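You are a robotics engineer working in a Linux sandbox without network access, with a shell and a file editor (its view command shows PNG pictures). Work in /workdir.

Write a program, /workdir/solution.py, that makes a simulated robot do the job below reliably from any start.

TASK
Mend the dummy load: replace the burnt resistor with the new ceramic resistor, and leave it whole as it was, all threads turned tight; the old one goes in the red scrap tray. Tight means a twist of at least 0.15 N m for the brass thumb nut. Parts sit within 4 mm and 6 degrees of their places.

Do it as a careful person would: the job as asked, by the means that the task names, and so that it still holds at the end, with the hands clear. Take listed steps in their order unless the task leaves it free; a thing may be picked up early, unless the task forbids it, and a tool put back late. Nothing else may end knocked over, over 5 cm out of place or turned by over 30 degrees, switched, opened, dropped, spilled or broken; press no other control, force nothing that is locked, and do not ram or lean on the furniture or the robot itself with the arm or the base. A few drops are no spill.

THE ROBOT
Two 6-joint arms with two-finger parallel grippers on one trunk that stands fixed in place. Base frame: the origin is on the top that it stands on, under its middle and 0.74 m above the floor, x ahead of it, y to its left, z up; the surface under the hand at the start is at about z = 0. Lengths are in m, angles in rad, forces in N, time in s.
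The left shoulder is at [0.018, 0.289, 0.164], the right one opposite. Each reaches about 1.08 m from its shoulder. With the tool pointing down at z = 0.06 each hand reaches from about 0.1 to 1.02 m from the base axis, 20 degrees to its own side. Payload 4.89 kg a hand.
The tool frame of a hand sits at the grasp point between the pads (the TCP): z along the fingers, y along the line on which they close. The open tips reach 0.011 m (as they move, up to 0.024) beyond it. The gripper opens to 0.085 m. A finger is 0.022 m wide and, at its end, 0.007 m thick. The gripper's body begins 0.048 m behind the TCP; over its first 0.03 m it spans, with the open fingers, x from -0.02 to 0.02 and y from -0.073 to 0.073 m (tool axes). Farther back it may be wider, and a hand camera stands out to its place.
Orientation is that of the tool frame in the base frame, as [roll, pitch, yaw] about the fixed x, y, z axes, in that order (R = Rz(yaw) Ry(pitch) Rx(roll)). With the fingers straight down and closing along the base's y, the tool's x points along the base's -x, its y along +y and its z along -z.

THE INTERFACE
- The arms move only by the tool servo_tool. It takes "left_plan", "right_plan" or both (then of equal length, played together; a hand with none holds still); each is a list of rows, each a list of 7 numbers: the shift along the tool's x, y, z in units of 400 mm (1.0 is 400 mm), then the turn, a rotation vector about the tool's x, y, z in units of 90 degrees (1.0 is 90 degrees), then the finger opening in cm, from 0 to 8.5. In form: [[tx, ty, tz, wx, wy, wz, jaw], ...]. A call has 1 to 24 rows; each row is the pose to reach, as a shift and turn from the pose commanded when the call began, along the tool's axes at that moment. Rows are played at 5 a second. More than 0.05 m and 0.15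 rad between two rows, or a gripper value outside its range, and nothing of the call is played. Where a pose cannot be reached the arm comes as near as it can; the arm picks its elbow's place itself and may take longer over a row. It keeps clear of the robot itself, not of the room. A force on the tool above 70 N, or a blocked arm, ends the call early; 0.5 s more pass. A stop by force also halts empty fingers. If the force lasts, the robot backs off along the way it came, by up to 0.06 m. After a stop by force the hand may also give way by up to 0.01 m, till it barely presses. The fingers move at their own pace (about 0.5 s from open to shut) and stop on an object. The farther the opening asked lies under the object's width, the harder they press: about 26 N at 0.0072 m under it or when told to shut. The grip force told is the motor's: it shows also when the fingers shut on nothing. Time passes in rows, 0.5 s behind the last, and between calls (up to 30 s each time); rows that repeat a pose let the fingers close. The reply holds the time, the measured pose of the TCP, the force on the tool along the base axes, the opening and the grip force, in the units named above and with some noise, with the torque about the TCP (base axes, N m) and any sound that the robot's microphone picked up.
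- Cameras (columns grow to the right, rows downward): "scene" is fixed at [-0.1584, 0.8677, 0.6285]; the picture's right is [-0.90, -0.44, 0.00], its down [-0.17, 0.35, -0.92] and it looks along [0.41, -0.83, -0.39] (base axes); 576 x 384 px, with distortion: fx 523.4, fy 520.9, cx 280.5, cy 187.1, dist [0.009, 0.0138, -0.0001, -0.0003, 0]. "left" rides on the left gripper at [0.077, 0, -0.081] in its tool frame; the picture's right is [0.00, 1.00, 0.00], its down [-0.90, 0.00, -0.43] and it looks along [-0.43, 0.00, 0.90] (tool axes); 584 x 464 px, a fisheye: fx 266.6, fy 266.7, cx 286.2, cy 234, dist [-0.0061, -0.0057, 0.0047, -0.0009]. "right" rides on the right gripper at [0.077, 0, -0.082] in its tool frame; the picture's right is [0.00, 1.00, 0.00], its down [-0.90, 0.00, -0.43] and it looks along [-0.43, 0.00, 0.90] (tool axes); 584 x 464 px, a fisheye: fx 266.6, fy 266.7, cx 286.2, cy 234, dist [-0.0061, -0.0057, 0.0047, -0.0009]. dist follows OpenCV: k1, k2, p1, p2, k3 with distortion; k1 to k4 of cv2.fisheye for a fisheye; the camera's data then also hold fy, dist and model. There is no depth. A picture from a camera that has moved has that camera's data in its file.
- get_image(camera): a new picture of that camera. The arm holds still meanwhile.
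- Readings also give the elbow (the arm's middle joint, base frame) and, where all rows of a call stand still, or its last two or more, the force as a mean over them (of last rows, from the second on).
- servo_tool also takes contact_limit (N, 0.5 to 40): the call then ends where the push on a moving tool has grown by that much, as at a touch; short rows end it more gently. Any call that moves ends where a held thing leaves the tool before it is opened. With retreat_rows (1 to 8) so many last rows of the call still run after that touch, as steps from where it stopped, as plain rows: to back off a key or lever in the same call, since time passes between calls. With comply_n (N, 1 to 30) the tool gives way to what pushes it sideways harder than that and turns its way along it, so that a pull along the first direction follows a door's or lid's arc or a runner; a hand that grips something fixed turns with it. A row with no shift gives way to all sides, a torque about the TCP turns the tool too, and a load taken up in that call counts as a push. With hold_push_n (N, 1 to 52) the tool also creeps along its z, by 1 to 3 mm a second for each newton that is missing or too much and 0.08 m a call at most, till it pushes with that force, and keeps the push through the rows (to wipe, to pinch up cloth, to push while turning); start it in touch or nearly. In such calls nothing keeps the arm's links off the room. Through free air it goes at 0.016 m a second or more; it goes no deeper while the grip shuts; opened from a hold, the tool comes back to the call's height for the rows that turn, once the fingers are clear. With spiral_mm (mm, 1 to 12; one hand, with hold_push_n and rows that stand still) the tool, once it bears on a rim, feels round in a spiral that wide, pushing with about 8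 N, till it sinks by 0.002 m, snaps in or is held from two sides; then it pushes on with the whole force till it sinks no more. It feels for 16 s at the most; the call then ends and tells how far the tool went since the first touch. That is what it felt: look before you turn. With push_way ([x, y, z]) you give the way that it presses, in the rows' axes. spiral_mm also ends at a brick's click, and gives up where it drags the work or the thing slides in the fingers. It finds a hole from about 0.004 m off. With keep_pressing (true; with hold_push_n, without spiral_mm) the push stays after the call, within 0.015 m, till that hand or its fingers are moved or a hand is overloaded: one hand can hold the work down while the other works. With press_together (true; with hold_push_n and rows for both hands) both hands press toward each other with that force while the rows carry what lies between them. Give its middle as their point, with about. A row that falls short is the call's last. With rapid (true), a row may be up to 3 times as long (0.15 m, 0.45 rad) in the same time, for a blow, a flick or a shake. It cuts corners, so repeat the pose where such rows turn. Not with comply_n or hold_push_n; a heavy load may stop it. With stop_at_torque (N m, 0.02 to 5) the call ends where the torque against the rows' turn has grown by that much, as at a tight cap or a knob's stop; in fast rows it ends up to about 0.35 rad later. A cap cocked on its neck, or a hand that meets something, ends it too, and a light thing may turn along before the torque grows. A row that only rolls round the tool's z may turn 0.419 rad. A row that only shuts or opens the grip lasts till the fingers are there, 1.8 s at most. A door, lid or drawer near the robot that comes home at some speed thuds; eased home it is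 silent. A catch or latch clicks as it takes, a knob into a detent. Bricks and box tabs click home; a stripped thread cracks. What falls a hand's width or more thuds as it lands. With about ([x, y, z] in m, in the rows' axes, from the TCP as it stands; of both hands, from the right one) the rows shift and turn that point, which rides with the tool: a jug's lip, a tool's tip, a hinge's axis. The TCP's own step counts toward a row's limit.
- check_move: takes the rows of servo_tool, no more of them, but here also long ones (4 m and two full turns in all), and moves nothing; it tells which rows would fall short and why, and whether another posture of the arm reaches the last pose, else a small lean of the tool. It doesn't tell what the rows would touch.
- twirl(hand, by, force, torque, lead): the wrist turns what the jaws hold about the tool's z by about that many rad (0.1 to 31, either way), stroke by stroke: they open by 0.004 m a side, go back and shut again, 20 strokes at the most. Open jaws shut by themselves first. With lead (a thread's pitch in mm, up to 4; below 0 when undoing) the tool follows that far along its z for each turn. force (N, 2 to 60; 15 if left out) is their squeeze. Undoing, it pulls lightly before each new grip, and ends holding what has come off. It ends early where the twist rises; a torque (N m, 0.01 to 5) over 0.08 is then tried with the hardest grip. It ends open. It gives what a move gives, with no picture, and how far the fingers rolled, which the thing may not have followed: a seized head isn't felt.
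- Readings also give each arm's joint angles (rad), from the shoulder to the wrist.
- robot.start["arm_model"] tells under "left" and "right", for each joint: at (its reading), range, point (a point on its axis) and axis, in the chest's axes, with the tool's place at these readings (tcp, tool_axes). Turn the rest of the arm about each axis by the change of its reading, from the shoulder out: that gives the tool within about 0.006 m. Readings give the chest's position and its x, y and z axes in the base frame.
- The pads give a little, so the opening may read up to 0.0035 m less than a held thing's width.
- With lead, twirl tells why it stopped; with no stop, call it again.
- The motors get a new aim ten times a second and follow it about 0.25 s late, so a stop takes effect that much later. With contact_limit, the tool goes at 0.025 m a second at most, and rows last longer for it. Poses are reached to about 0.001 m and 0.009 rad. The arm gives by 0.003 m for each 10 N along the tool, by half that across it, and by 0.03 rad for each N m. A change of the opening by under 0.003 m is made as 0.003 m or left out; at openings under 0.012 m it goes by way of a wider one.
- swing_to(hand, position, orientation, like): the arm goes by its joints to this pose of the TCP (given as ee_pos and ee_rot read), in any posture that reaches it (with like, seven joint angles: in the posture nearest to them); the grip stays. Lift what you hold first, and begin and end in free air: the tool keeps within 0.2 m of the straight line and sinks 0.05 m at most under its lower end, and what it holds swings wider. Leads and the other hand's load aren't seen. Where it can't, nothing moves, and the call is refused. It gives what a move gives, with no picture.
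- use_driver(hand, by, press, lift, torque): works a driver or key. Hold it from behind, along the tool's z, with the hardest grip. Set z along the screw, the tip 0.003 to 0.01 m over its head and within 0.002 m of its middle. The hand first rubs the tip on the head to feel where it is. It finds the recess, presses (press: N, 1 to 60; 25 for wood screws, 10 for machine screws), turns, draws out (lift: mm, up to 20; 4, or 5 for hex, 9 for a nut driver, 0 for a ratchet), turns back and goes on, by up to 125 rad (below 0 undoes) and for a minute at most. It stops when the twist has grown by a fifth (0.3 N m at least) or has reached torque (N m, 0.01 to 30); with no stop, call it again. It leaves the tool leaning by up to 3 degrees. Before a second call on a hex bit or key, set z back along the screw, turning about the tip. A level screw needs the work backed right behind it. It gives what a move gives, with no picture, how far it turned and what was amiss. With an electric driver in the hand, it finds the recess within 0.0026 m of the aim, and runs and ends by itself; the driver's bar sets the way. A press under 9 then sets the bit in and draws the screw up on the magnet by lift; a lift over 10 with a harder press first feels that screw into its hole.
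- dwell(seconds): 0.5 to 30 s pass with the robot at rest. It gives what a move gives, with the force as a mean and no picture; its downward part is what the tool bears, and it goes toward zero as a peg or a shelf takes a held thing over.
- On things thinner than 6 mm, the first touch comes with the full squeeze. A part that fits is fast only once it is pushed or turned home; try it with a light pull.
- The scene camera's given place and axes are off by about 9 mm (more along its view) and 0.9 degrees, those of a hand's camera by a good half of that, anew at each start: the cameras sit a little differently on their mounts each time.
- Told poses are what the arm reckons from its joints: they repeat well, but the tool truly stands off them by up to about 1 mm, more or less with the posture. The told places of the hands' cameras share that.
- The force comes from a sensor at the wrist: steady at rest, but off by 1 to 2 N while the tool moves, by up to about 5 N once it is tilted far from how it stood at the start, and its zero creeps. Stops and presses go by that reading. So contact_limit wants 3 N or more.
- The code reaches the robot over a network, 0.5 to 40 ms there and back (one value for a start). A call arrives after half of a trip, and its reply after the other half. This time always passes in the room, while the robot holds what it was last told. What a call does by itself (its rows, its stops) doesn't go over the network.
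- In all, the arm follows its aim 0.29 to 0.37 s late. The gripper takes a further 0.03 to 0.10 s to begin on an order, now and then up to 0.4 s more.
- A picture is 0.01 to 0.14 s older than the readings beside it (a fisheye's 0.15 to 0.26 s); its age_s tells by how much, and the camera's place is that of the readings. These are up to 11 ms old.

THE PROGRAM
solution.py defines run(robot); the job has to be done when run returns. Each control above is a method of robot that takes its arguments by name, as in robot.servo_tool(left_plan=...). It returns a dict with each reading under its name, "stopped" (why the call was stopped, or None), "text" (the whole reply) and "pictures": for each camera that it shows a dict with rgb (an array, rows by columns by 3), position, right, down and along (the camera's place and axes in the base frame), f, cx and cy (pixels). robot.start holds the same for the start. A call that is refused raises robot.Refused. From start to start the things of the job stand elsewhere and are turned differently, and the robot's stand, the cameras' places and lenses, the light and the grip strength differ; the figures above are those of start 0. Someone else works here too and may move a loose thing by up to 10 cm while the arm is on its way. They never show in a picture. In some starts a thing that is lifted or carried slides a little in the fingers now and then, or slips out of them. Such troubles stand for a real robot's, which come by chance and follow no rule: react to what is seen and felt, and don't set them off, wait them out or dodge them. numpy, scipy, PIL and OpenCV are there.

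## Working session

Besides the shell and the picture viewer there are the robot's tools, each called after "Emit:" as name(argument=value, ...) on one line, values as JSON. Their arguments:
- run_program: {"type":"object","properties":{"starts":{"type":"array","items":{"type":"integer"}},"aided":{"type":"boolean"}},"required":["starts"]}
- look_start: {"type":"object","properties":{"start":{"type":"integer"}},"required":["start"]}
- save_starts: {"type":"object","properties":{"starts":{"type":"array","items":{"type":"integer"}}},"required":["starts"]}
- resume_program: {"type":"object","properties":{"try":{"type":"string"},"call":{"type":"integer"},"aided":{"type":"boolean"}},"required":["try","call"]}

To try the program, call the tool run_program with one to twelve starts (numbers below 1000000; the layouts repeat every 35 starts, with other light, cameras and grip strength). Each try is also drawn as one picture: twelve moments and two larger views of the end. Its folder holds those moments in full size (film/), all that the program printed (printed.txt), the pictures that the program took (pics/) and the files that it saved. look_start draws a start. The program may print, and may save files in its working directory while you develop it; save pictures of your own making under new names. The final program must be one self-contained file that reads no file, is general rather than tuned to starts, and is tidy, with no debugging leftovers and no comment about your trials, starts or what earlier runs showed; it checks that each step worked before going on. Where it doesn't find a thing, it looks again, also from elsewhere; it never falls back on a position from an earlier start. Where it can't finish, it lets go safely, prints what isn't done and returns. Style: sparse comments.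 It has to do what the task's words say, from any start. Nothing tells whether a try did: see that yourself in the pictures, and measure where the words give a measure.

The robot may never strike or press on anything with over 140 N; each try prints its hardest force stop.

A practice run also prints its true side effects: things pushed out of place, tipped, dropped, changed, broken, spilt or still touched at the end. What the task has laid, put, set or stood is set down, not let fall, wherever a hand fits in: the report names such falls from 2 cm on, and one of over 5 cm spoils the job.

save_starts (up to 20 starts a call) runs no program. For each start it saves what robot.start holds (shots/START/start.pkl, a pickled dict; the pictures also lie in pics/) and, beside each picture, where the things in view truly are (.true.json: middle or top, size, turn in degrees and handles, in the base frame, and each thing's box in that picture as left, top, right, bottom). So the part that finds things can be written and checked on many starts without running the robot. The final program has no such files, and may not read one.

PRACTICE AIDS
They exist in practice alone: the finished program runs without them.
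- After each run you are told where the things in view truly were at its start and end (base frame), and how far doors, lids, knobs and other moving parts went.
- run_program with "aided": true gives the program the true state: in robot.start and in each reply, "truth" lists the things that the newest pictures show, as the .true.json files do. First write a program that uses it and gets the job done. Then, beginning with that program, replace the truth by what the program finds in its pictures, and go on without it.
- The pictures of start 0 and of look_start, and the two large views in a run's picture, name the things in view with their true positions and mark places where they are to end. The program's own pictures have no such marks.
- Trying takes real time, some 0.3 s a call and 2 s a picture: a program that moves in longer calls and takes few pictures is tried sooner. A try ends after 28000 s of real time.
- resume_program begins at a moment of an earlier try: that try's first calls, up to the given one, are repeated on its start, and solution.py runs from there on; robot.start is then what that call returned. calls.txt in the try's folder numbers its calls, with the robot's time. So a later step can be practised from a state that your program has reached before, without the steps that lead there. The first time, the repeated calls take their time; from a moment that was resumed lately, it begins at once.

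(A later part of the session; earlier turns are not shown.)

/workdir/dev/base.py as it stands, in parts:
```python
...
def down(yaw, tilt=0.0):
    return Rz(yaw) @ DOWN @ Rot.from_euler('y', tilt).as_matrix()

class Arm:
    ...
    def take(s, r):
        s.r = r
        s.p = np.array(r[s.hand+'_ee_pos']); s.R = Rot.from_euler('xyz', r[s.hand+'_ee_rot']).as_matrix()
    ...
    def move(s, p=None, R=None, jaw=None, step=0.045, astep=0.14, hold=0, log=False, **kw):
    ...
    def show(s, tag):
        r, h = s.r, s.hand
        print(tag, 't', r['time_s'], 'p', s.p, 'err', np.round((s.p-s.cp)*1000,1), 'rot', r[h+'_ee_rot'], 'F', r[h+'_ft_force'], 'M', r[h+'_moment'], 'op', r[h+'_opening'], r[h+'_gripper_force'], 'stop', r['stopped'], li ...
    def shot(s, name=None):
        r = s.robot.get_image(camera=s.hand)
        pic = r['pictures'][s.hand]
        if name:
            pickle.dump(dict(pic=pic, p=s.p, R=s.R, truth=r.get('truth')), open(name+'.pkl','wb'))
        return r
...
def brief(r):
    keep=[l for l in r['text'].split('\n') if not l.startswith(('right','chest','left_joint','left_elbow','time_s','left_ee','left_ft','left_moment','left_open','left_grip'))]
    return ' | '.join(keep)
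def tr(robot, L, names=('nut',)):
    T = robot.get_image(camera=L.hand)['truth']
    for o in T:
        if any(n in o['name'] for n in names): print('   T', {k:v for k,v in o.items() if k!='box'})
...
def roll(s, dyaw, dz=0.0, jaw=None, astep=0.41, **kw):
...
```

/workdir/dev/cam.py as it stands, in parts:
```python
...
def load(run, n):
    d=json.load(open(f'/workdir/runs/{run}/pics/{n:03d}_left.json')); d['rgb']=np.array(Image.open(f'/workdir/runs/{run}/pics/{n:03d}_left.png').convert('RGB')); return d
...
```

```bash
cd /workdir; cat >> dev/base.py <<'E'
import builtins
_log=open('log.txt','w')
def print(*a): builtins.print(*a,file=_log,flush=True)
def fine(L,p,R=None):
    R=L.cR if R is None else R
    L.move(p,R); 
    for i in range(3):
        e=np.array(p)-L.p
        if np.abs(e).max()<0.00016: break
        L.move(L.cp+e,hold=1)
    L.show('fine%d'%i)
def snap(L,name):
    L.take(L.robot.dwell(seconds=0.5)); return L.shot(name)
E
cat > dev/e1.py <<'E'
def run(robot):
    L = Arm(robot,'left')
    h = np.array([0.3289,0.0299,0.057]); Q=down(-np.pi/2)
    L.move([h[0],h[1]-0.038,0.12],Q,jaw=5.4); snap(L,'f1')
    L.move([h[0],h[1]-0.038,0.0705],step=0.01,log=True); snap(L,'f2')
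    L.move(jaw=0,hold=1,log=True); snap(L,'f3')
    L.move(L.cp+[0,0,0.01],step=0.002,log=True)
    L.move(L.cp+[0,0,0.045],log=True); snap(L,'f4')
    L.move([0.255,-0.185,0.125],down(0)); L.move([0.255,-0.185,0.05],log=True);  snap(L,'f5')
    r=L.move([0.255,-0.185,0.02],step=0.004,contact_limit=3,log=True)
    L.move(jaw=5.0,log=True); L.move(L.cp+[0,0,0.1]); snap(L,'f6')
    L.move([h[0]+0.06,h[1]-0.038,0.13],down(0),jaw=8.5)
    L.move([h[0]+0.06,h[1]-0.038,0.08],down(0),jaw=8.5); snap(L,'g0')
    L.move([h[0]+0.03,h[1]-0.038,0.13],down(0),jaw=8.5)
    L.move([h[0]-0.02,h[1]-0.038,0.12],down(0,-0.3),jaw=8.5); snap(L,'g1')
    L.move([0.437,-0.095,0.12],down(np.radians(76)),jaw=5.4);snap(L,'h1')
    L.move([0.437,-0.095,0.0385],log=True);snap(L,'h2')
    L.move(jaw=0,hold=1,log=True); snap(L,'h3')
    L.move(L.cp+[0,0,0.09])
    L.move([h[0],h[1]-0.038,0.125],down(np.pi/2)); snap(L,'h4'); fine(L,[h[0],h[1]-0.038,0.08]); snap(L,'h5')
    r=L.move(L.cp+[0,0,-0.02],step=0.002,contact_limit=3,log=True); snap(L,'h6')
    L.move(jaw=5.4); L.move(L.cp+[0,0,0.06]); snap(L,'h7')
    tr(robot,L,('resis','bar','sink'))
    # bar
    L.move([0.2298,-0.0393,0.13],Q,jaw=3.2); L.move([0.2298,-0.0393,0.037]); L.move(jaw=0,log=True); L.move(L.cp+[0,0,0.09])
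    L.move([h[0]-0.06,h[1],0.125]); snap(L,'i0')
    L.move([h[0],h[1],0.125]); fine(L,[h[0]+0.001,h[1]-0.0003,0.119]); snap(L,'i1');tr(robot,L,('bar',))
    r=L.move(L.cp+[0,0,-0.04],step=0.003,contact_limit=4,log=True); snap(L,'i2'); tr(robot,L,('bar','sink'))
    L.move(jaw=3.2); L.move(L.cp+[0,0,0.06]); snap(L,'i3')
    # hood
    L.move([0.2302,0.1299,0.13],Q,jaw=7.5); L.move([0.2302,0.1299,0.0435]); L.move(jaw=0,log=True); L.move(L.cp+[0,0,0.09])
    L.move([h[0]-0.08,h[1],0.13]); snap(L,'k0')
    L.move([h[0],h[1],0.13]); fine(L,[h[0]+0.0006,h[1]-0.0003,0.097]); snap(L,'k1');tr(robot,L,('hood',))
    r=L.move(L.cp+[0,0,-0.03],step=0.003,contact_limit=4,log=True); snap(L,'k2'); tr(robot,L,('hood','sink'))
    L.move(jaw=7.5); L.move(L.cp+[0,0,0.06]); snap(L,'k3')
    # nut
    L.move([0.39,0.2292,0.13],down(0),jaw=4); snap(L,'n0'); L.move([0.39,0.2292,0.0365]); L.move(jaw=0,log=True); L.move(L.cp+[0,0,0.09])
    L.move([h[0]+0.03,h[1]+0.064,0.13]); snap(L,'n1')
    fine(L,[h[0]+0.0003,h[1]+0.064,0.118]); snap(L,'n2'); tr(robot,L,('nut',))
    L.move()
E
cat dev/base.py dev/e1.py > solution.py
```

```text
(no output)
```

Emit:
resume_program(try="008_start0", call=129, aided=true)

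```text
start 0: the program ran to its end; ended at 326 s after 120 calls; force stops 1, the hardest at 70 N; side effects: load nut is still touched; picture: runs/010_start0/film.png
truly, at the start (base frame, m): ceramic resistor middle [0.438, -0.095, 0.019], turned 76.0 degrees; grey vented hood middle [0.33, 0.03, 0.057], turned -90.0 degrees; brass thumb nut middle [0.33, 0.094, 0.079], turned -90.0 degrees; brass thumb nut middle [0.33, -0.034, 0.079], turned -90.0 degrees; red scrap tray top [0.255, -0.185, 0.014], turned -90.0 degrees; dummy load leaflet middle [0.583, -0.036, 0.133], turned -92.0 degrees; finned heat sink middle [0.329, 0.021, 0.049], turned -90.0 degrees; green job board middle [0.32, 0.03, 0.012], turned -90.0 degrees; red scrap tray middle [0.255, -0.185, 0.022], turned -90.0 degrees
truly, at the end (base frame, m): ceramic resistor middle [0.331, 0.07, 0.051], turned -91.0 degrees; ceramic resistor middle [0.331, 0.033, 0.051], turned -91.0 degrees; ceramic resistor middle [0.33, -0.006, 0.051], turned 89.0 degrees; orange clamp bar middle [0.23, -0.039, 0.015], turned -90.0 degrees; grey vented hood middle [0.231, 0.13, 0.025], turned -90.0 degrees; brass thumb nut middle [0.331, 0.094, 0.097], turned -73.0 degrees; brass thumb nut middle [0.329, 0.231, 0.017], turned -46.0 degrees; burnt resistor middle [0.255, -0.185, 0.023], turned 0.0 degrees; red scrap tray top [0.255, -0.185, 0.014], turned -90.0 degrees; finned heat sink middle [0.33, 0.023, 0.049], turned -91.0 degrees; green job board middle [0.32, 0.03, 0.012], turned -90.0 degrees; dummy load leaflet middle [0.583, -0.036, 0.133], turned -92.0 degrees; red scrap tray middle [0.255, -0.185, 0.022], turned -90.0 degrees; duster middle [0.302, 0.501, 0.018], its own corners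 [[0.232, 0.476, 0.001], [0.18, 0.528, 0.007], [0.45, 0.507, 0.001], [0.328, 0.386, 0.001]], 28% lying open
```

```bash
cd /workdir/runs/010_start0; cut -c1-160 log.txt | sed 's/brass thumb //; s/.size.: \[[^]]*\], //'; tail -1 calls.txt; cat > /workdir/dev/pk.py <<'E'
import sys,pickle
from PIL import Image, ImageDraw
out,cols,scale=sys.argv[1],int(sys.argv[2]),float(sys.argv[3]); fs=sys.argv[4:]
w,h=int(584*scale),int(464*scale)
W=Image.new('RGB',(w*cols,h*((len(fs)+cols-1)//cols)))
for k,f in enumerate(fs):
    j=Image.fromarray(pickle.load(open(f+'.pkl','rb'))['pic']['rgb']).resize((w,h),Image.LANCZOS); ImageDraw.Draw(j).text((2,2),f[-28:],fill=(255,255,0))
    W.paste(j,((k%cols)*w,(k//cols)*h))
W.save(out)
E
python3 /workdir/dev/pk.py /workdir/pics/m.png 3 1 f4 f6 g0 h4 h6 i0 k0 n1 n2
```

```text
move t 218.4 p [ 0.3291 -0.008   0.0704] err [ 0.2  0.1 -0.1] rot [3.136, 0.002, 1.575] F [-0.7, 0.8, -0.1] M [-0.1, -0.12, -0.02] op 0.0544 0.0 stop None []
move t 221.1 p [ 0.3293 -0.0081  0.0706] err [0.4 0.  0.1] rot [3.141, 0.0, 1.576] F [-0.1, 0.6, 0.4] M [-0.08, -0.04, -0.01] op 0.04 26.1 stop None []
move t 223.8 p [ 0.3291 -0.008   0.0803] err [ 0.2  0.1 -0.2] rot [3.141, 0.0, 1.576] F [-0.2, 0.6, -1.0] M [-0.06, -0.06, -0.04] op 0.04 25.7 stop None []
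move t 224.7 p [ 0.3292 -0.0081  0.1254] err [ 0.3  0.  -0.1] rot [3.141, 0.0, 1.576] F [-0.5, 1.1, -0.8] M [-0.12, -0.08, -0.03] op 0.04 25.1 stop None []
move t 229.9 p [ 0.2553 -0.1849  0.0497] err [ 0.3  0.1 -0.3] rot [-3.138, 0.003, -3.138] F [-0.6, 0.7, 0.3] M [-0.09, -0.11, -0.03] op 0.04 25.9 stop None []
move t 232.3 p [ 0.2556 -0.1853  0.0424] err [ 0.6 -0.3 22.4] rot [-3.138, 0.003, -3.138] F [-0.4, 0.1, 0.8] M [-0.03, -0.1, -0.01] op 0.04 26.1 stop stopped in
move t 233.3 p [ 0.2556 -0.1852  0.0423] err [ 0.   0.1 -0.1] rot [-3.14, 0.003, -3.138] F [-0.5, 0.5, 0.1] M [-0.04, -0.1, 0.0] op 0.0499 0.0 stop None []
move t 247.6 p [ 0.437  -0.0952  0.0384] err [ 0.  -0.2 -0.1] rot [3.14, 0.003, -1.815] F [-0.9, 0.4, 0.3] M [-0.04, -0.15, -0.02] op 0.054 0.0 stop None []
move t 249.9 p [ 0.4371 -0.0954  0.0388] err [ 0.1 -0.4  0.3] rot [3.141, 0.003, -1.815] F [-1.0, 0.7, 0.5] M [-0.05, -0.16, -0.01] op 0.04 25.4 stop None []
fine2 t 258.7 p [ 0.3291 -0.0082  0.079 ] err [ 0.6 -0.6 -0. ] rot [3.141, 0.006, -1.569] F [-0.7, 0.7, -0.2] M [-0.07, -0.11, -0.01] op 0.04 26.0 stop None []
move t 261.6 p [ 0.3293 -0.008   0.0708] err [ 0.8 -0.4 11.8] rot [-3.14, 0.006, -1.569] F [-0.3, 0.7, 0.7] M [-0.11, -0.1, 0.0] op 0.04 25.6 stop stopped in ro
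   T {'name': 'ceramic resistor', 'centre': [0.33, 0.068, 0.051], 'yaw': -90.0, 'tilt': 0, 'foot_top_z': [0.042, 0.059]}
   T {'name': 'ceramic resistor', 'centre': [0.33, 0.03, 0.051], 'yaw': -90.0, 'tilt': 0, 'foot_top_z': [0.042, 0.059]}
   T {'name': 'ceramic resistor', 'centre': [0.329, -0.008, 0.051], 'yaw': 90.0, 'tilt': 0, 'foot_top_z': [0.042, 0.059]}
   T {'name': 'orange clamp bar', 'centre': [0.23, -0.039, 0.015], 'yaw': -90.0, 'tilt': 0, 'foot_top_z': [0.01, 0.019]}
   T {'name': 'burnt resistor', 'centre': [0.255, -0.185, 0.023], 'yaw': 0.0, 'tilt': 0, 'foot_top_z': [0.014, 0.031]}
   T {'name': 'finned heat sink', 'centre': [0.329, 0.021, 0.049], 'yaw': -90.0, 'tilt': 0, 'foot_top_z': [0.01, 0.088]}
move t 270.0 p [ 0.3072 -0.0144  0.0819] err [ 0.3 -0.1  0.4] rot [-3.14, 0.012, -0.861] F [0.3, 1.7, 5.5] M [-0.14, -0.07, 0.0] op 0.0 20.2 stop None []
fine2 t 278.4 p [0.3295 0.0289 0.1185] err [-0.2  0.1 -0.7] rot [3.14, 0.011, -0.86] F [-0.8, 0.8, 0.0] M [-0.09, -0.14, 0.0] op 0.0 20.4 stop None []
   T {'name': 'orange clamp bar', 'centre': [0.23, -0.039, 0.015], 'yaw': -90.0, 'tilt': 0, 'foot_top_z': [0.01, 0.019]}
move t 283.2 p [0.33   0.0288 0.0825] err [0.3 0.  3.3] rot [3.14, 0.011, -0.86] F [-0.3, 1.6, 1.2] M [-0.19, -0.07, -0.02] op 0.0 20.7 stop stopped in row 14 (
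   T {'name': 'orange clamp bar', 'centre': [0.23, -0.039, 0.014], 'yaw': -90.0, 'tilt': 0, 'foot_top_z': [0.01, 0.019]}
   T {'name': 'finned heat sink', 'centre': [0.329, 0.021, 0.049], 'yaw': -90.0, 'tilt': 0, 'foot_top_z': [0.01, 0.088]}
move t 292.1 p [0.3232 0.0312 0.0682] err [ 93.  -98.7  24.7] rot [3.099, 0.002, -0.756] F [-12.6, -9.3, 34.3] M [-0.7, 0.64, 0.07] op 0.0364 14.3 stop None []
fine2 t 300.5 p [0.3296 0.0293 0.0975] err [68.   5.7 11.8] rot [3.129, 0.007, -0.761] F [0.1, 0.5, -0.3] M [-0.05, -0.01, -0.02] op 0.0 20.9 stop None []
   T {'name': 'grey vented hood', 'centre': [0.231, 0.13, 0.025], 'yaw': -90.0, 'tilt': 0, 'foot_top_z': [0.01, 0.04]}
move t 303.7 p [0.33   0.029  0.0823] err [68.4  5.4 26.6] rot [3.129, 0.007, -0.761] F [-0.7, 1.1, 1.8] M [-0.13, -0.07, 0.0] op 0.0 20.4 stop stopped in row 8
   T {'name': 'grey vented hood', 'centre': [0.231, 0.13, 0.025], 'yaw': -90.0, 'tilt': 0, 'foot_top_z': [0.01, 0.04]}
   T {'name': 'finned heat sink', 'centre': [0.33, 0.023, 0.049], 'yaw': -91.0, 'tilt': 0, 'foot_top_z': [0.01, 0.088]}
move t 316.0 p [0.3896 0.2296 0.0374] err [-0.4  0.4  0.9] rot [3.142, -0.002, 3.138] F [-0.7, 1.3, 1.3] M [-0.15, -0.11, 0.0] op 0.024 25.9 stop None []
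fine2 t 323.7 p [0.3296 0.0941 0.118 ] err [-0.   0.7  0.4] rot [3.142, -0.002, 3.138] F [-0.6, 0.6, -0.3] M [-0.07, -0.08, -0.04] op 0.024 26.1 stop None []
   T {'name': 'nut', 'centre': [0.331, 0.094, 0.097], 'yaw': -73.0, 'tilt': 0, 'foot_top_z': [0.09, 0.105]}
   T {'name': 'nut', 'centre': [0.329, 0.231, 0.017], 'yaw': -46.0, 'tilt': 0, 'foot_top_z': [0.01, 0.024]}
249 325.6 s servo_tool
```

View /workdir/pics/m.png

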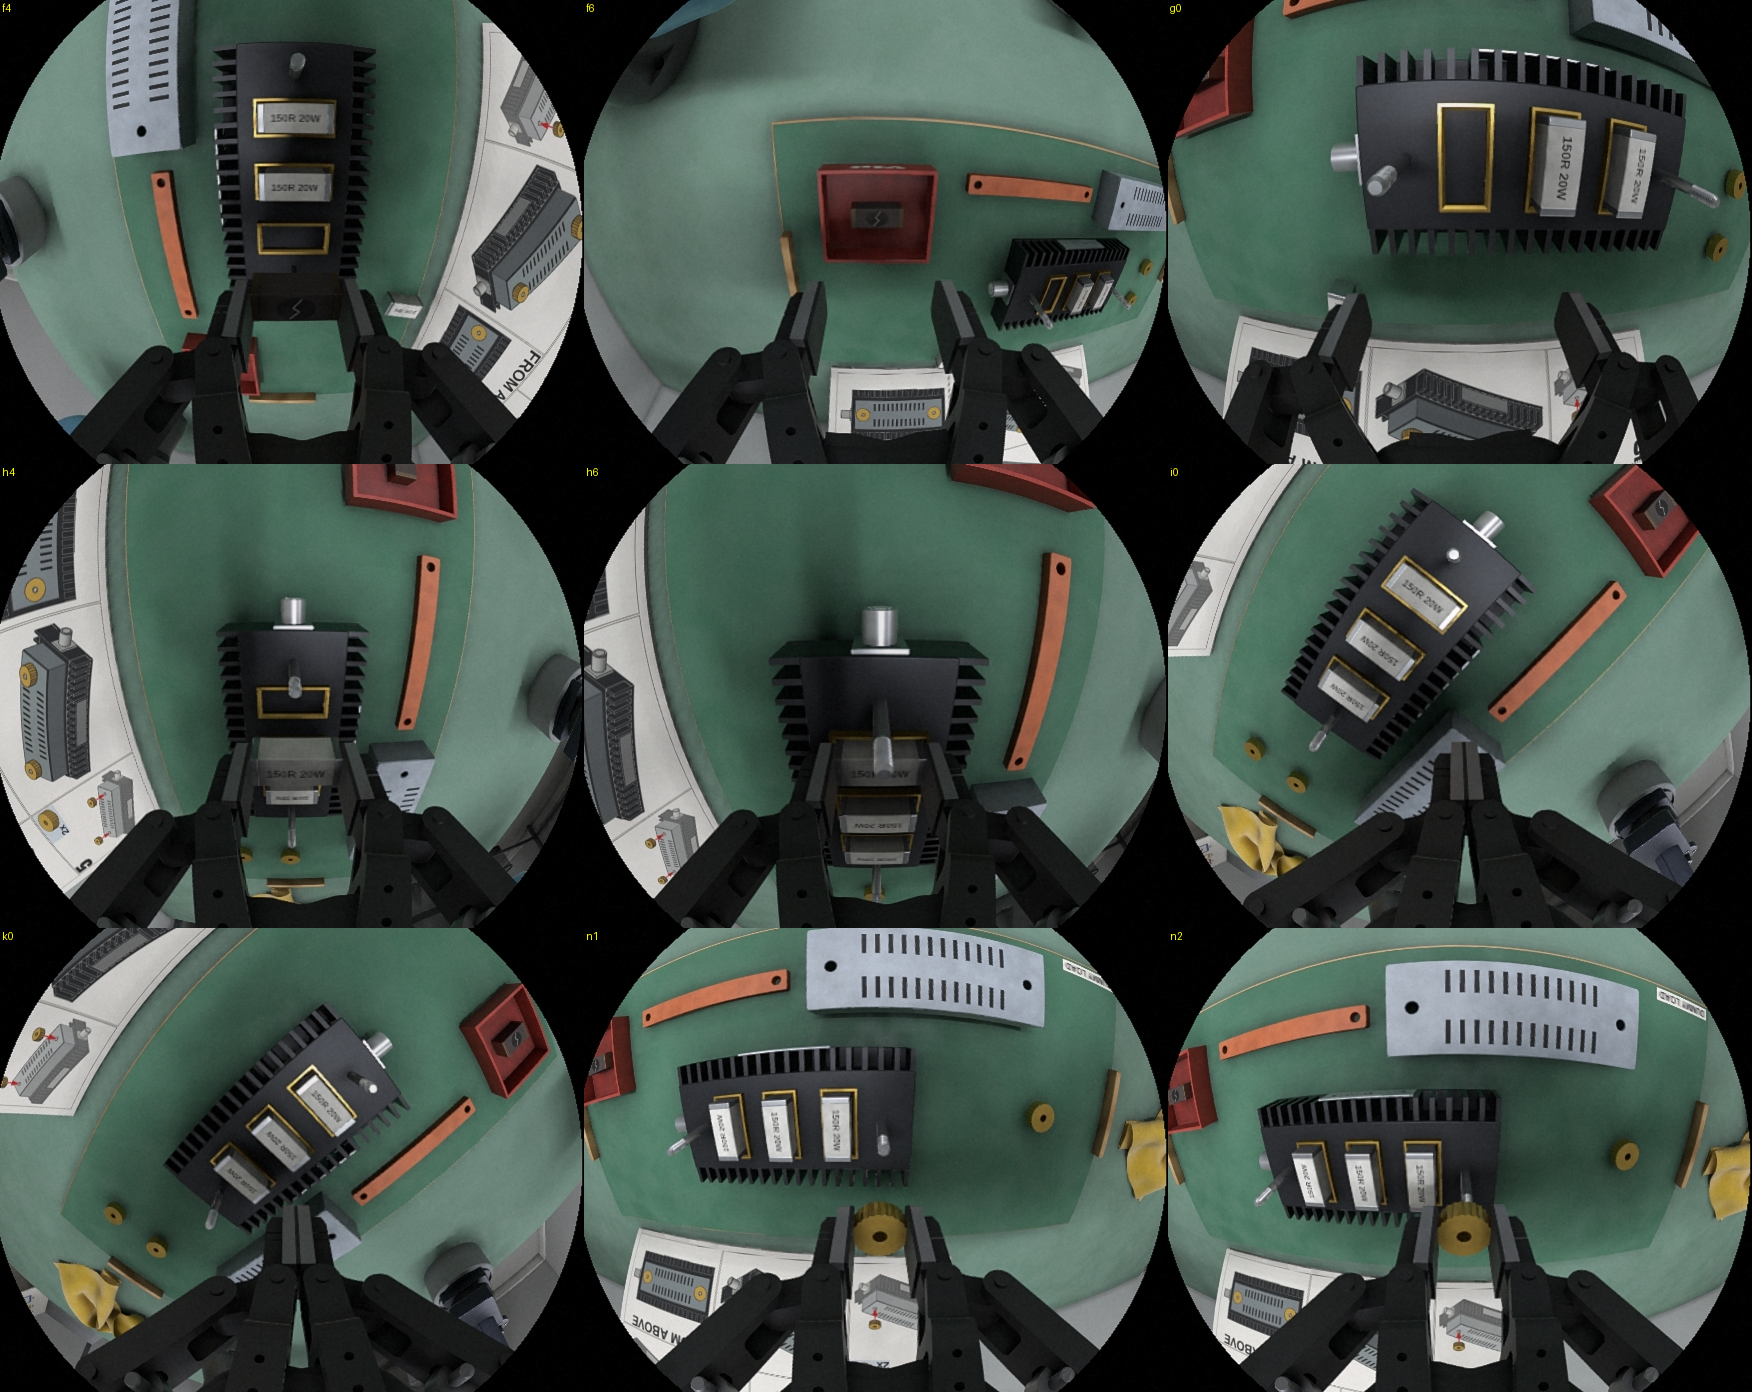

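```bash
cd /workdir; awk '$2>261 && $2<268' runs/010_start0/calls.txt; python3 - <<'E'
s=open('dev/e1.py').read()
a=s.index('    L.move([h[0],h[1]-0.038,0.12],Q'); b=s.index('    # bar')
s=s[:a]+"    L.move([h[0],h[1],0.13],down(0))\n"+s[b:]
open('dev/e1.py','w').write(s)
E
cat dev/base.py dev/e1.py > solution.py
```

```text
179 261.6 s servo_tool
180 262.6 s dwell
181 262.6 s get_image
182 263.7 s servo_tool
183 264.8 s servo_tool
184 265.8 s dwell
185 265.8 s get_image
186 265.8 s get_image
187 267.7 s servo_tool
```

Emit:
resume_program(try="010_start0", call=184, aided=true)

```text
start 0: the program ran to its end; ended at 326 s after 64 calls; force stops 0; side effects: load nut is still touched; picture: runs/011_start0/film.png
truly, at the start (base frame, m): ceramic resistor middle [0.438, -0.095, 0.019], turned 76.0 degrees; grey vented hood middle [0.33, 0.03, 0.057], turned -90.0 degrees; brass thumb nut middle [0.33, 0.094, 0.079], turned -90.0 degrees; brass thumb nut middle [0.33, -0.034, 0.079], turned -90.0 degrees; red scrap tray top [0.255, -0.185, 0.014], turned -90.0 degrees; dummy load leaflet middle [0.583, -0.036, 0.133], turned -92.0 degrees; finned heat sink middle [0.329, 0.021, 0.049], turned -90.0 degrees; green job board middle [0.32, 0.03, 0.012], turned -90.0 degrees; red scrap tray middle [0.255, -0.185, 0.022], turned -90.0 degrees
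truly, at the end (base frame, m): grey vented hood middle [0.33, 0.03, 0.057], turned -90.0 degrees; brass thumb nut middle [0.33, 0.094, 0.098], turned -73.0 degrees; brass thumb nut middle [0.329, 0.231, 0.017], turned -46.0 degrees; burnt resistor middle [0.255, -0.185, 0.023], turned 0.0 degrees; red scrap tray top [0.255, -0.185, 0.014], turned -90.0 degrees; finned heat sink middle [0.329, 0.021, 0.049], turned -90.0 degrees; green job board middle [0.32, 0.03, 0.012], turned -90.0 degrees; dummy load leaflet middle [0.583, -0.036, 0.133], turned -92.0 degrees; red scrap tray middle [0.255, -0.185, 0.022], turned -90.0 degrees; duster middle [0.302, 0.501, 0.018], its own corners [[0.232, 0.476, 0.001], [0.18, 0.528, 0.007], [0.45, 0.507, 0.001], [0.328, 0.386, 0.001]], 28% lying open
```

```bash
cd /workdir/runs/011_start0; cut -c1-160 log.txt | sed 's/brass thumb //; s/.size.: \[[^]]*\], //'; tail -1 calls.txt; python3 /workdir/dev/pk.py /workdir/pics/m.png 3 1 i0 i1 k0 k3 n1 n2
```

```text
move t 274.7 p [ 0.2301 -0.0384  0.0368] err [ 0.3  0.9 -0.2] rot [-3.14, -0.002, 1.574] F [-0.3, 0.8, 0.2] M [-0.13, -0.05, -0.03] op 0.0161 25.5 stop None []
fine2 t 283.1 p [0.3301 0.0298 0.1191] err [0.6 0.8 0.5] rot [-3.14, 0.0, 1.574] F [-0.5, 1.1, 0.0] M [-0.18, -0.09, -0.02] op 0.0161 26.0 stop None []
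   T {'name': 'orange clamp bar', 'centre': [0.33, 0.029, 0.097], 'yaw': -90.0, 'tilt': 0, 'foot_top_z': [0.092, 0.102]}
move t 285.5 p [0.3296 0.0299 0.1124] err [ 0.1  0.9 33.8] rot [-3.14, 0.0, 1.572] F [-0.2, 1.8, -1.1] M [-0.13, -0.07, -0.02] op 0.0161 25.6 stop stopped in ro
   T {'name': 'orange clamp bar', 'centre': [0.33, 0.029, 0.091], 'yaw': -90.0, 'tilt': 0, 'foot_top_z': [0.086, 0.095]}
   T {'name': 'finned heat sink', 'centre': [0.329, 0.021, 0.049], 'yaw': -90.0, 'tilt': 0, 'foot_top_z': [0.01, 0.088]}
move t 294.1 p [0.2302 0.1294 0.0442] err [ 0.  -0.5  0.7] rot [3.142, 0.002, 1.571] F [-0.3, 2.0, 1.0] M [-0.22, 0.02, -0.05] op 0.0559 25.9 stop None []
fine2 t 302.6 p [0.3294 0.0294 0.0966] err [ 0.1 -0.6  0.7] rot [3.14, 0.002, 1.573] F [-0.3, 1.2, -0.5] M [-0.16, -0.06, -0.01] op 0.0559 25.8 stop None []
   T {'name': 'grey vented hood', 'centre': [0.33, 0.031, 0.077], 'yaw': -90.0, 'tilt': 0, 'foot_top_z': [0.062, 0.093]}
move t 306.0 p [0.3294 0.0292 0.0761] err [ 0.1 -0.8 10.2] rot [3.142, 0.002, 1.573] F [-0.5, 0.8, 0.0] M [-0.18, -0.08, -0.01] op 0.0559 26.1 stop stopped in r
   T {'name': 'grey vented hood', 'centre': [0.33, 0.03, 0.057], 'yaw': -90.0, 'tilt': 0, 'foot_top_z': [0.042, 0.072]}
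   T {'name': 'finned heat sink', 'centre': [0.329, 0.021, 0.049], 'yaw': -90.0, 'tilt': 0, 'foot_top_z': [0.01, 0.088]}
move t 316.8 p [0.3906 0.229  0.0369] err [ 0.6 -0.2  0.4] rot [3.14, 0.0, 3.138] F [-0.1, 0.7, 0.7] M [-0.1, -0.04, -0.03] op 0.0236 25.2 stop None []
fine2 t 324.5 p [0.3296 0.094  0.1178] err [0.5 0.2 0.1] rot [3.14, 0.0, 3.138] F [-0.4, 1.0, -0.3] M [-0.15, -0.08, -0.02] op 0.0236 26.2 stop None []
   T {'name': 'nut', 'centre': [0.33, 0.094, 0.098], 'yaw': -73.0, 'tilt': 0, 'foot_top_z': [0.091, 0.105]}
   T {'name': 'nut', 'centre': [0.329, 0.231, 0.017], 'yaw': -46.0, 'tilt': 0, 'foot_top_z': [0.01, 0.024]}
248 326.4 s servo_tool
```

View /workdir/pics/m.png

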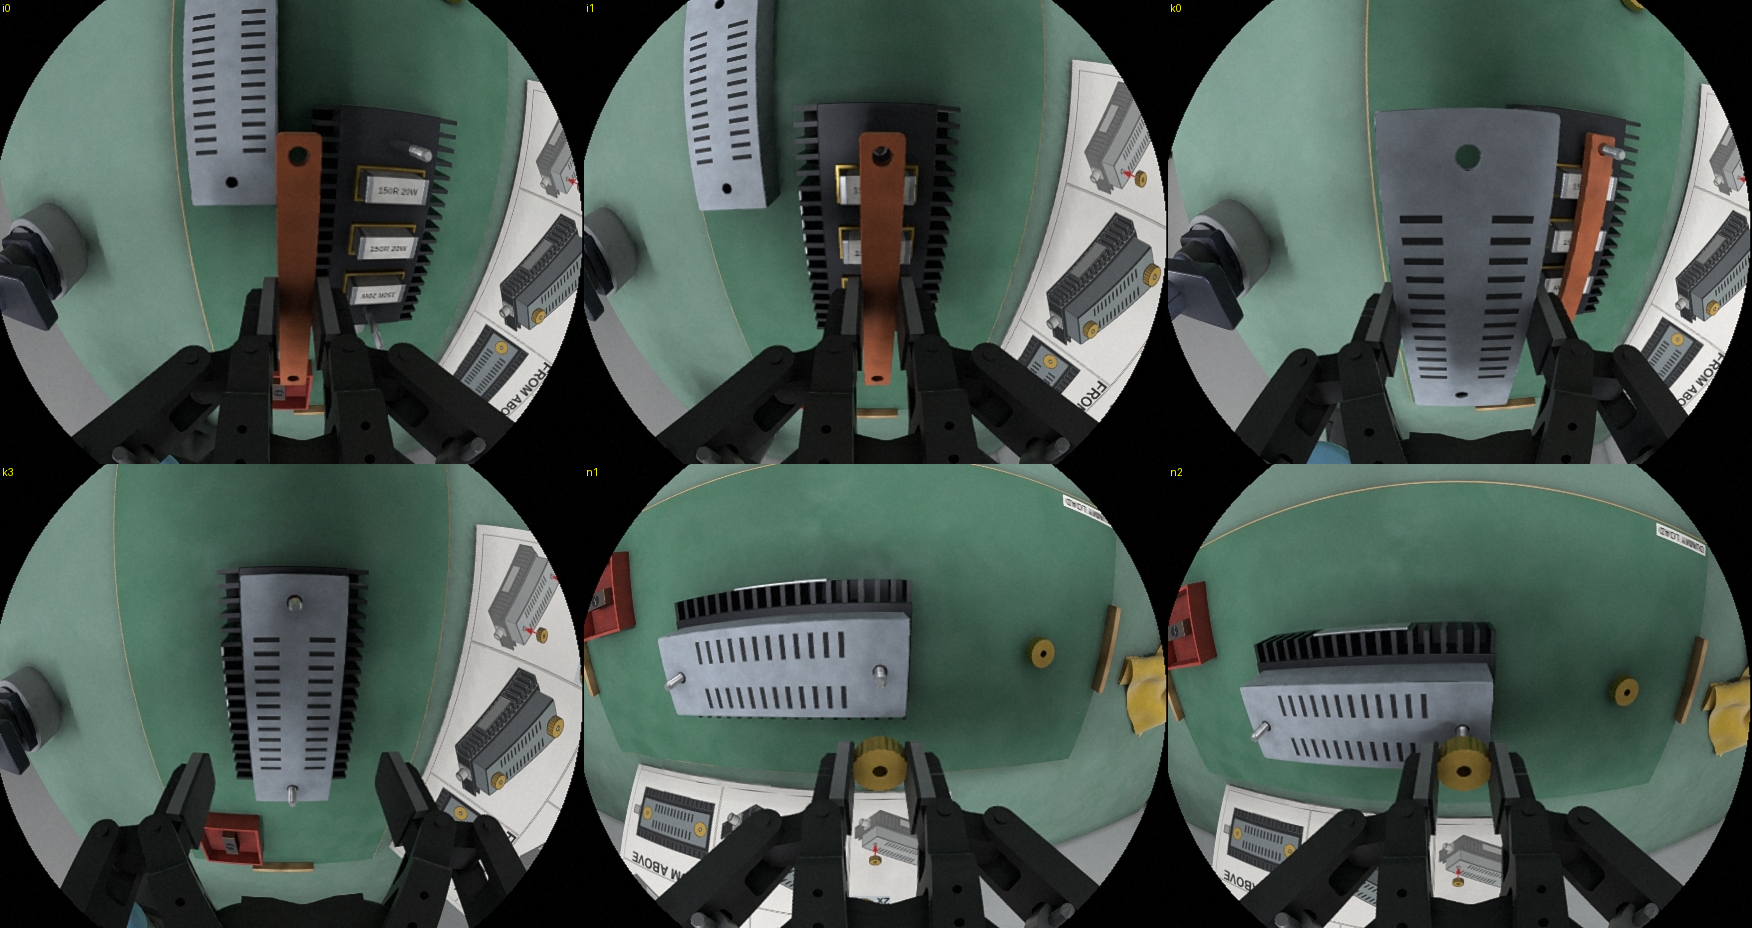

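```bash
cd /workdir; cat > dev/e1.py <<'E'
def run(robot):
    L = Arm(robot,'left'); L.jaw=0
    c=np.array([0.3292,0.0939,0.118]); Q=down(0)
    for dx,dy in ((0,0),(0.6,0),(-0.6,0),(1.2,0),(-1.2,0),(0,0.6),(0,-0.6),(0,1.2),(0,-1.2),(2,0),(0,2),(0,0)):
        fine(L,c+[dx/1000,dy/1000,0],Q)
        r=L.move(L.cp+[0,0,-0.02],step=0.002,contact_limit=4); L.show('ins %s %s'%(dx,dy))
    tr(robot,L,('nut','sink'))
    L.move(jaw=3.4); L.show('open'); tr(robot,L,('nut',))
    L.move([c[0],c[1],0.1035],Q)
    j7=L.r['left_joint angles'][6]
    roll(L,2.9-j7)
    for i in range(6):
        L.move(jaw=0); L.show('grip')
        if i==0: L.move(L.cp+[0,0,-0.001]); L.show('press')
        r=roll(L,-5.8,-0.00092,stop_at_torque=0.15); L.show('stroke'); print(brief(r)); tr(robot,L,('nut',))
        L.move(jaw=3.4); roll(L,5.8)
    L.move(jaw=0)
E
cat dev/base.py dev/e1.py > solution.py
```

```text
(no output)
```

Emit:
resume_program(try="011_start0", call=248, aided=true)

```text
start 0: the program ran to its end; ended at 455 s after 94 calls; force stops 0; side effects: load nut is still touched; picture: runs/012_start0/film.png
truly, at the start (base frame, m): ceramic resistor middle [0.438, -0.095, 0.019], turned 76.0 degrees; grey vented hood middle [0.33, 0.03, 0.057], turned -90.0 degrees; brass thumb nut middle [0.33, 0.094, 0.079], turned -90.0 degrees; brass thumb nut middle [0.33, -0.034, 0.079], turned -90.0 degrees; red scrap tray top [0.255, -0.185, 0.014], turned -90.0 degrees; dummy load leaflet middle [0.583, -0.036, 0.133], turned -92.0 degrees; finned heat sink middle [0.329, 0.021, 0.049], turned -90.0 degrees; green job board middle [0.32, 0.03, 0.012], turned -90.0 degrees; red scrap tray middle [0.255, -0.185, 0.022], turned -90.0 degrees
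truly, at the end (base frame, m): grey vented hood middle [0.329, 0.031, 0.057], turned -89.0 degrees; brass thumb nut middle [0.329, 0.095, 0.079], turned 89.0 degrees; brass thumb nut middle [0.329, 0.23, 0.017], turned -46.0 degrees; burnt resistor middle [0.256, -0.186, 0.023], turned 0.0 degrees; red scrap tray top [0.255, -0.186, 0.014], turned -90.0 degrees; finned heat sink middle [0.329, 0.022, 0.049], turned -89.0 degrees; green job board middle [0.32, 0.029, 0.012], turned -90.0 degrees; dummy load leaflet middle [0.583, -0.036, 0.133], turned -92.0 degrees; red scrap tray middle [0.255, -0.186, 0.022], turned -90.0 degrees; duster middle [0.302, 0.501, 0.018], its own corners [[0.232, 0.476, 0.001], [0.18, 0.528, 0.007], [0.45, 0.507, 0.001], [0.328, 0.386, 0.001]], 28% lying open
```

```bash
cd /workdir/runs/012_start0; cut -c1-170 log.txt | grep -v '^fine\|0.231\|joints allow' | sed 's/brass thumb //; s/.size.: \[[^]]*\], //; s/rot \[[^]]*\]//; s/err \[[^]]*\]//'; tail -1 calls.txt
```

```text
ins 0 0 t 332.8 p [0.3289 0.094  0.105 ]   F [-0.1, 1.0, 1.4] M [-0.13, -0.07, -0.01] op 0.0236 26.6 stop stopped in row 9 (left hand
ins 0.6 0 t 338.3 p [0.3298 0.0948 0.1141]   F [1.0, 1.9, 0.2] M [-0.11, -0.05, -0.04] op 0.024 25.9 stop stopped in row 5 (left 
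ins -0.6 0 t 343.6 p [0.3285 0.0934 0.1152]   F [-0.6, 1.2, 1.2] M [-0.16, -0.09, -0.03] op 0.024 25.9 stop stopped in row 3 (left
ins 1.2 0 t 349.1 p [0.3309 0.0942 0.114 ]   F [0.5, 1.9, 0.4] M [-0.06, -0.06, -0.03] op 0.024 25.6 stop stopped in row 4 (left h
ins -1.2 0 t 354.5 p [0.328  0.0932 0.1151]   F [-0.4, 1.0, 1.1] M [-0.12, -0.07, -0.04] op 0.024 26.1 stop stopped in row 4 (left
ins 0 0.6 t 359.9 p [0.3287 0.0934 0.1151]   F [-0.2, 1.1, 0.9] M [-0.12, -0.04, -0.02] op 0.024 25.9 stop stopped in row 4 (left
ins 0 -0.6 t 364.2 p [0.3292 0.0931 0.1152]   F [0.2, 0.9, 0.9] M [-0.12, -0.05, -0.03] op 0.024 25.7 stop stopped in row 4 (left
ins 0 1.2 t 367.6 p [0.33   0.0956 0.1133]   F [3.2, 2.4, -1.4] M [-0.09, -0.08, -0.04] op 0.024 25.8 stop stopped in row 4 (left ha
ins 0 -1.2 t 373.1 p [0.3289 0.0932 0.1151]   F [0.1, 1.0, 1.1] M [-0.12, -0.03, -0.02] op 0.024 25.6 stop stopped in row 4 (left h
ins 2 0 t 378.4 p [0.3306 0.094  0.1146]   F [0.1, 1.4, 0.6] M [-0.06, 0.01, -0.05] op 0.024 25.3 stop stopped in row 4 (left hand): t
ins 0 2 t 384.4 p [0.3302 0.0956 0.109 ]   F [0.8, 1.2, -0.1] M [-0.09, -0.03, -0.02] op 0.024 26.2 stop stopped in row 7 (left ha
ins 0 0 t 389.8 p [0.3296 0.0938 0.115 ]   F [0.6, 2.0, 0.7] M [-0.12, -0.05, -0.02] op 0.024 25.7 stop stopped in row 4 (left ha
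   T {'name': 'nut', 'centre': [0.33, 0.094, 0.095], 'yaw': -72.0, 'tilt': 2, 'foot_top_z': [0.087, 0.102]}
   T {'name': 'finned heat sink', 'centre': [0.33, 0.023, 0.049], 'yaw': -90.0, 'tilt': 0, 'foot_top_z': [0.01, 0.088]}
open t 390.9 p [0.3287 0.0933 0.115 ]   F [0.2, 1.0, 0.3] M [-0.11, 0.02, -0.03] op 0.034 0.0 stop None []
   T {'name': 'nut', 'centre': [0.331, 0.096, 0.085], 'yaw': -71.0, 'tilt': 0, 'foot_top_z': [0.078, 0.092]}
grip t 394.7 p [0.3299 0.0945 0.104 ]   F [2.7, 5.1, 1.0] M [-0.07, -0.12, 0.0] op 0.024 25.9 stop None []
press t 395.6 p [0.3299 0.0945 0.104 ]   F [1.5, 2.6, 2.2] M [-0.04, -0.14, 0.01] op 0.024 25.6 stop None []
stroke t 399.3 p [0.3296 0.0951 0.1031]   F [3.8, 7.3, 3.1] M [-0.22, 0.03, -0.01] op 0.024 25.4 stop None []
   T {'name': 'nut', 'centre': [0.329, 0.096, 0.084], 'yaw': -53.0, 'tilt': 0, 'foot_top_z': [0.077, 0.091]}
grip t 405.6 p [0.3296 0.0944 0.102 ]   F [1.3, 3.4, 0.7] M [-0.08, -0.13, -0.07] op 0.0244 25.9 stop None []
stroke t 410.0 p [0.3298 0.0949 0.1005]   F [4.4, 6.3, 0.1] M [-0.14, -0.02, -0.02] op 0.024 26.1 stop None []
   T {'name': 'nut', 'centre': [0.329, 0.095, 0.083], 'yaw': -21.0, 'tilt': 0, 'foot_top_z': [0.076, 0.09]}
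   T {'name': 'nut', 'centre': [0.329, 0.23, 0.017], 'yaw': -46.0, 'tilt': 0, 'foot_top_z': [0.01, 0.024]}
grip t 416.3 p [0.3294 0.0944 0.1008]   F [1.8, 3.4, -0.1] M [-0.13, -0.04, -0.03] op 0.0248 25.7 stop None []
stroke t 420.0 p [0.3294 0.095  0.0995]   F [1.5, 5.0, 0.0] M [0.02, -0.14, -0.04] op 0.0244 26.3 stop None []
   T {'name': 'nut', 'centre': [0.329, 0.095, 0.082], 'yaw': 9.0, 'tilt': 0, 'foot_top_z': [0.075, 0.089]}
   T {'name': 'nut', 'centre': [0.329, 0.23, 0.017], 'yaw': -46.0, 'tilt': 0, 'foot_top_z': [0.01, 0.024]}
grip t 426.3 p [0.3293 0.0942 0.1001]   F [3.0, 2.3, 0.2] M [-0.06, -0.06, 0.0] op 0.0248 25.8 stop None []
stroke t 430.0 p [0.3294 0.0945 0.0987]   F [1.6, 3.8, 0.2] M [-0.06, -0.13, -0.02] op 0.0248 25.8 stop None []
   T {'name': 'nut', 'centre': [0.328, 0.095, 0.081], 'yaw': 36.0, 'tilt': 0, 'foot_top_z': [0.074, 0.088]}
   T {'name': 'nut', 'centre': [0.329, 0.23, 0.017], 'yaw': -46.0, 'tilt': 0, 'foot_top_z': [0.01, 0.024]}
grip t 435.9 p [0.3295 0.0936 0.0991]   F [1.6, 2.7, 0.6] M [-0.12, -0.03, -0.02] op 0.0248 25.7 stop None []
stroke t 439.5 p [0.3298 0.0945 0.0978]   F [1.1, 4.1, 0.2] M [-0.02, -0.15, -0.01] op 0.0244 25.4 stop None []
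   T {'name': 'nut', 'centre': [0.329, 0.095, 0.08], 'yaw': 62.0, 'tilt': 0, 'foot_top_z': [0.073, 0.087]}
   T {'name': 'nut', 'centre': [0.329, 0.23, 0.017], 'yaw': -46.0, 'tilt': 0, 'foot_top_z': [0.01, 0.024]}
grip t 445.4 p [0.3291 0.0942 0.0979]   F [-0.4, 1.1, 0.2] M [-0.12, -0.01, 0.0] op 0.0236 25.5 stop None []
stroke t 449.1 p [0.3294 0.0945 0.0968]   F [0.3, 4.8, 0.2] M [-0.23, -0.06, 0.01] op 0.0236 26.0 stop None []
   T {'name': 'nut', 'centre': [0.329, 0.095, 0.079], 'yaw': 89.0, 'tilt': 0, 'foot_top_z': [0.072, 0.086]}
   T {'name': 'nut', 'centre': [0.329, 0.23, 0.017], 'yaw': -46.0, 'tilt': 0, 'foot_top_z': [0.01, 0.024]}
342 454.9 s servo_tool
```

```bash
cd /workdir; cat > dev/e1.py <<'E'
def run(robot):
    L = Arm(robot,'left'); L.jaw=0
    tot=0
    for i in range(60):
        st=0.2 if abs(L.r['left_moment'][2])<0.06 else 0.04
        roll(L,-st,-0.001*st/6.28,astep=0.05); tot+=st
        m=np.mean([L.r['left_moment'][2]]+[robot.dwell(seconds=0.5)['left_moment'][2]]) if tot>1.0 else L.r['left_moment'][2]
        s=''
        if abs(m)>0.06 and i%2==0:
            T=robot.get_image(camera='left')['truth']; s=[(o['name'][:6],o['yaw'],o['centre']) for o in T if ('nut' in o['name'] and o['centre'][2]>0.05) or 'sink' in o['name']]
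        print(round(tot,2),round(m,3),L.r['left_ft_force'],s,brief(L.r) if 'sound' in L.r['text'] else '')
        if abs(m)>0.6 or tot>5.6: break
E
cat dev/base.py dev/e1.py > solution.py
```

```text
(no output)
```

Emit:
resume_program(try="012_start0", call=342, aided=true)

```text
start 0: the program ran to its end; ended at 575 s after 134 calls; force stops 0; side effects: load nut is still touched; picture: runs/013_start0/film.png
truly, at the start (base frame, m): ceramic resistor middle [0.438, -0.095, 0.019], turned 76.0 degrees; grey vented hood middle [0.33, 0.03, 0.057], turned -90.0 degrees; brass thumb nut middle [0.33, 0.094, 0.079], turned -90.0 degrees; brass thumb nut middle [0.33, -0.034, 0.079], turned -90.0 degrees; red scrap tray top [0.255, -0.185, 0.014], turned -90.0 degrees; dummy load leaflet middle [0.583, -0.036, 0.133], turned -92.0 degrees; finned heat sink middle [0.329, 0.021, 0.049], turned -90.0 degrees; green job board middle [0.32, 0.03, 0.012], turned -90.0 degrees; red scrap tray middle [0.255, -0.185, 0.022], turned -90.0 degrees
truly, at the end (base frame, m): grey vented hood middle [0.33, 0.03, 0.057], turned -90.0 degrees; brass thumb nut middle [0.33, 0.094, 0.079], turned -109.0 degrees; brass thumb nut middle [0.329, 0.23, 0.017], turned -46.0 degrees; burnt resistor middle [0.255, -0.186, 0.023], turned 0.0 degrees; red scrap tray top [0.255, -0.186, 0.014], turned -90.0 degrees; finned heat sink middle [0.329, 0.021, 0.049], turned -90.0 degrees; green job board middle [0.32, 0.029, 0.012], turned -90.0 degrees; dummy load leaflet middle [0.583, -0.036, 0.133], turned -92.0 degrees; red scrap tray middle [0.255, -0.186, 0.022], turned -90.0 degrees; duster middle [0.302, 0.501, 0.018], its own corners [[0.232,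 0.476, 0.001], [0.18, 0.528, 0.007], [0.45, 0.507, 0.001], [0.328, 0.386, 0.001]], 28% lying open
```

```bash
cd /workdir/runs/013_start0; cut -c1-170 log.txt
```

```text
0.04 -0.02 [0.7, 1.4, -0.1]  
0.24 0.0 [-0.5, 0.7, 0.3]  
0.44 0.01 [-0.6, 0.6, 0.2]  
0.64 -0.03 [-0.4, 0.6, -0.2]  
0.84 -0.01 [-0.3, 1.2, 0.7]  
1.04 -0.035 [-2.3, 3.5, 1.1]  
1.24 -0.015 [-5.1, 3.1, 1.3]  
1.44 -0.02 [-4.7, 2.7, 0.6]  
1.64 -0.03 [-4.6, 2.9, 1.1]  
1.84 0.0 [-4.0, 2.4, 0.6]  
2.04 -0.03 [-4.2, 2.7, -0.1]  
2.24 -0.005 [-4.1, 2.1, 0.3]  
2.44 -0.015 [-1.3, 4.0, 0.1]  
2.64 -0.035 [-2.9, 6.6, 0.5]  
2.84 0.03 [-2.7, 6.8, -0.2]  
3.04 0.055 [-2.0, 7.1, 0.2]  
3.08 0.065 [-1.3, 3.2, 0.0] [('brass ', -80.0, [0.329, 0.094, 0.079]), ('finned', -90.0, [0.329, 0.021, 0.049])] 
3.12 0.07 [-1.1, 3.6, 0.3]  
3.16 0.08 [-1.3, 3.8, 0.2] [('brass ', -84.0, [0.329, 0.094, 0.079]), ('finned', -90.0, [0.329, 0.021, 0.049])] 
3.2 0.11 [-1.0, 4.3, 0.3]  
3.24 0.105 [-1.6, 3.8, 0.2] [('brass ', -88.0, [0.329, 0.094, 0.079]), ('finned', -90.0, [0.329, 0.021, 0.049])] 
3.28 0.115 [-1.1, 3.8, 0.5]  
3.32 0.17 [-1.3, 4.2, 0.2] [('brass ', -91.0, [0.329, 0.094, 0.079]), ('finned', -90.0, [0.329, 0.021, 0.049])] 
3.36 0.155 [1.0, 6.1, 0.4]  
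3.4 0.205 [-1.5, 4.4, 0.4] [('brass ', -94.0, [0.329, 0.094, 0.079]), ('finned', -90.0, [0.329, 0.021, 0.049])] 
3.44 0.2 [-0.9, 3.7, 0.5]  
3.48 0.265 [1.1, 6.2, 0.1] [('brass ', -98.0, [0.329, 0.094, 0.079]), ('finned', -90.0, [0.329, 0.021, 0.049])] 
3.52 0.255 [1.4, 5.5, 0.3]  
3.56 0.325 [2.1, 2.8, 0.4] [('brass ', -101.0, [0.329, 0.094, 0.079]), ('finned', -90.0, [0.329, 0.021, 0.049])] 
3.6 0.145 [1.3, 4.6, -1.0]  
3.64 0.225 [2.2, 1.8, -2.8] [('brass ', -102.0, [0.329, 0.094, 0.08]), ('finned', -90.0, [0.329, 0.021, 0.049])] 
3.68 0.2 [1.8, 1.8, -3.2]  
3.72 0.19 [2.1, 2.2, -2.9] [('brass ', -103.0, [0.33, 0.094, 0.08]), ('finned', -90.0, [0.329, 0.021, 0.049])] 
3.76 0.17 [2.6, 4.3, -2.0]  
3.8 0.13 [0.5, 1.5, -2.7] [('brass ', -103.0, [0.33, 0.093, 0.079]), ('finned', -90.0, [0.329, 0.021, 0.049])] 
3.84 0.145 [1.7, 2.6, -2.7]  
3.88 0.09 [-0.1, 3.8, -2.2] [('brass ', -103.0, [0.329, 0.093, 0.079]), ('finned', -90.0, [0.329, 0.021, 0.049])] 
3.92 0.03 [0.3, 1.1, -3.4]  
3.96 0.075 [-0.5, 1.7, -3.2] [('brass ', -103.0, [0.329, 0.094, 0.079]), ('finned', -90.0, [0.329, 0.021, 0.049])] 
4.0 0.025 [0.9, 1.5, -3.2]  
4.04 0.01 [-1.0, 2.9, -2.6]  
4.24 0.325 [3.2, 3.6, -2.1]  
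4.28 0.295 [2.4, 2.0, -2.6] [('brass ', -105.0, [0.329, 0.094, 0.079]), ('finned', -90.0, [0.329, 0.021, 0.049])] 
4.32 0.175 [0.3, 1.7, -2.6]  
4.36 0.215 [0.5, 0.4, -2.8] [('brass ', -105.0, [0.329, 0.094, 0.079]), ('finned', -90.0, [0.329, 0.021, 0.049])] 
4.4 0.22 [1.2, 1.3, -2.2]  
4.44 0.19 [2.3, 1.7, -2.5] [('brass ', -106.0, [0.329, 0.094, 0.079]), ('finned', -90.0, [0.329, 0.021, 0.049])] 
4.48 0.155 [0.8, 1.7, -2.9]  
4.52 0.12 [0.1, 1.0, -2.6] [('brass ', -106.0, [0.329, 0.094, 0.079]), ('finned', -90.0, [0.329, 0.021, 0.049])] 
4.56 0.15 [0.1, 1.6, -3.2]  
4.6 0.06 [-0.1, 0.9, -3.4]  
4.64 0.045 [0.0, 1.5, -3.1]  
4.68 0.025 [-0.5, 0.9, -2.7]  
4.88 0.28 [-0.9, 0.5, 0.3]  
4.92 0.33 [2.9, 1.7, -3.0] [('brass ', -107.0, [0.33, 0.094, 0.079]), ('finned', -90.0, [0.329, 0.021, 0.049])] 
4.96 0.265 [2.7, 0.8, -2.9]  
5.0 0.19 [-0.3, 0.9, -2.2] [('brass ', -108.0, [0.329, 0.094, 0.079]), ('finned', -90.0, [0.329, 0.021, 0.049])] 
5.04 0.24 [-0.1, 0.7, -2.7]  
5.08 0.185 [0.5, 0.6, -3.0] [('brass ', -108.0, [0.33, 0.094, 0.079]), ('finned', -90.0, [0.329, 0.021, 0.049])] 
5.12 0.125 [0.0, 0.2, -2.6]  
```

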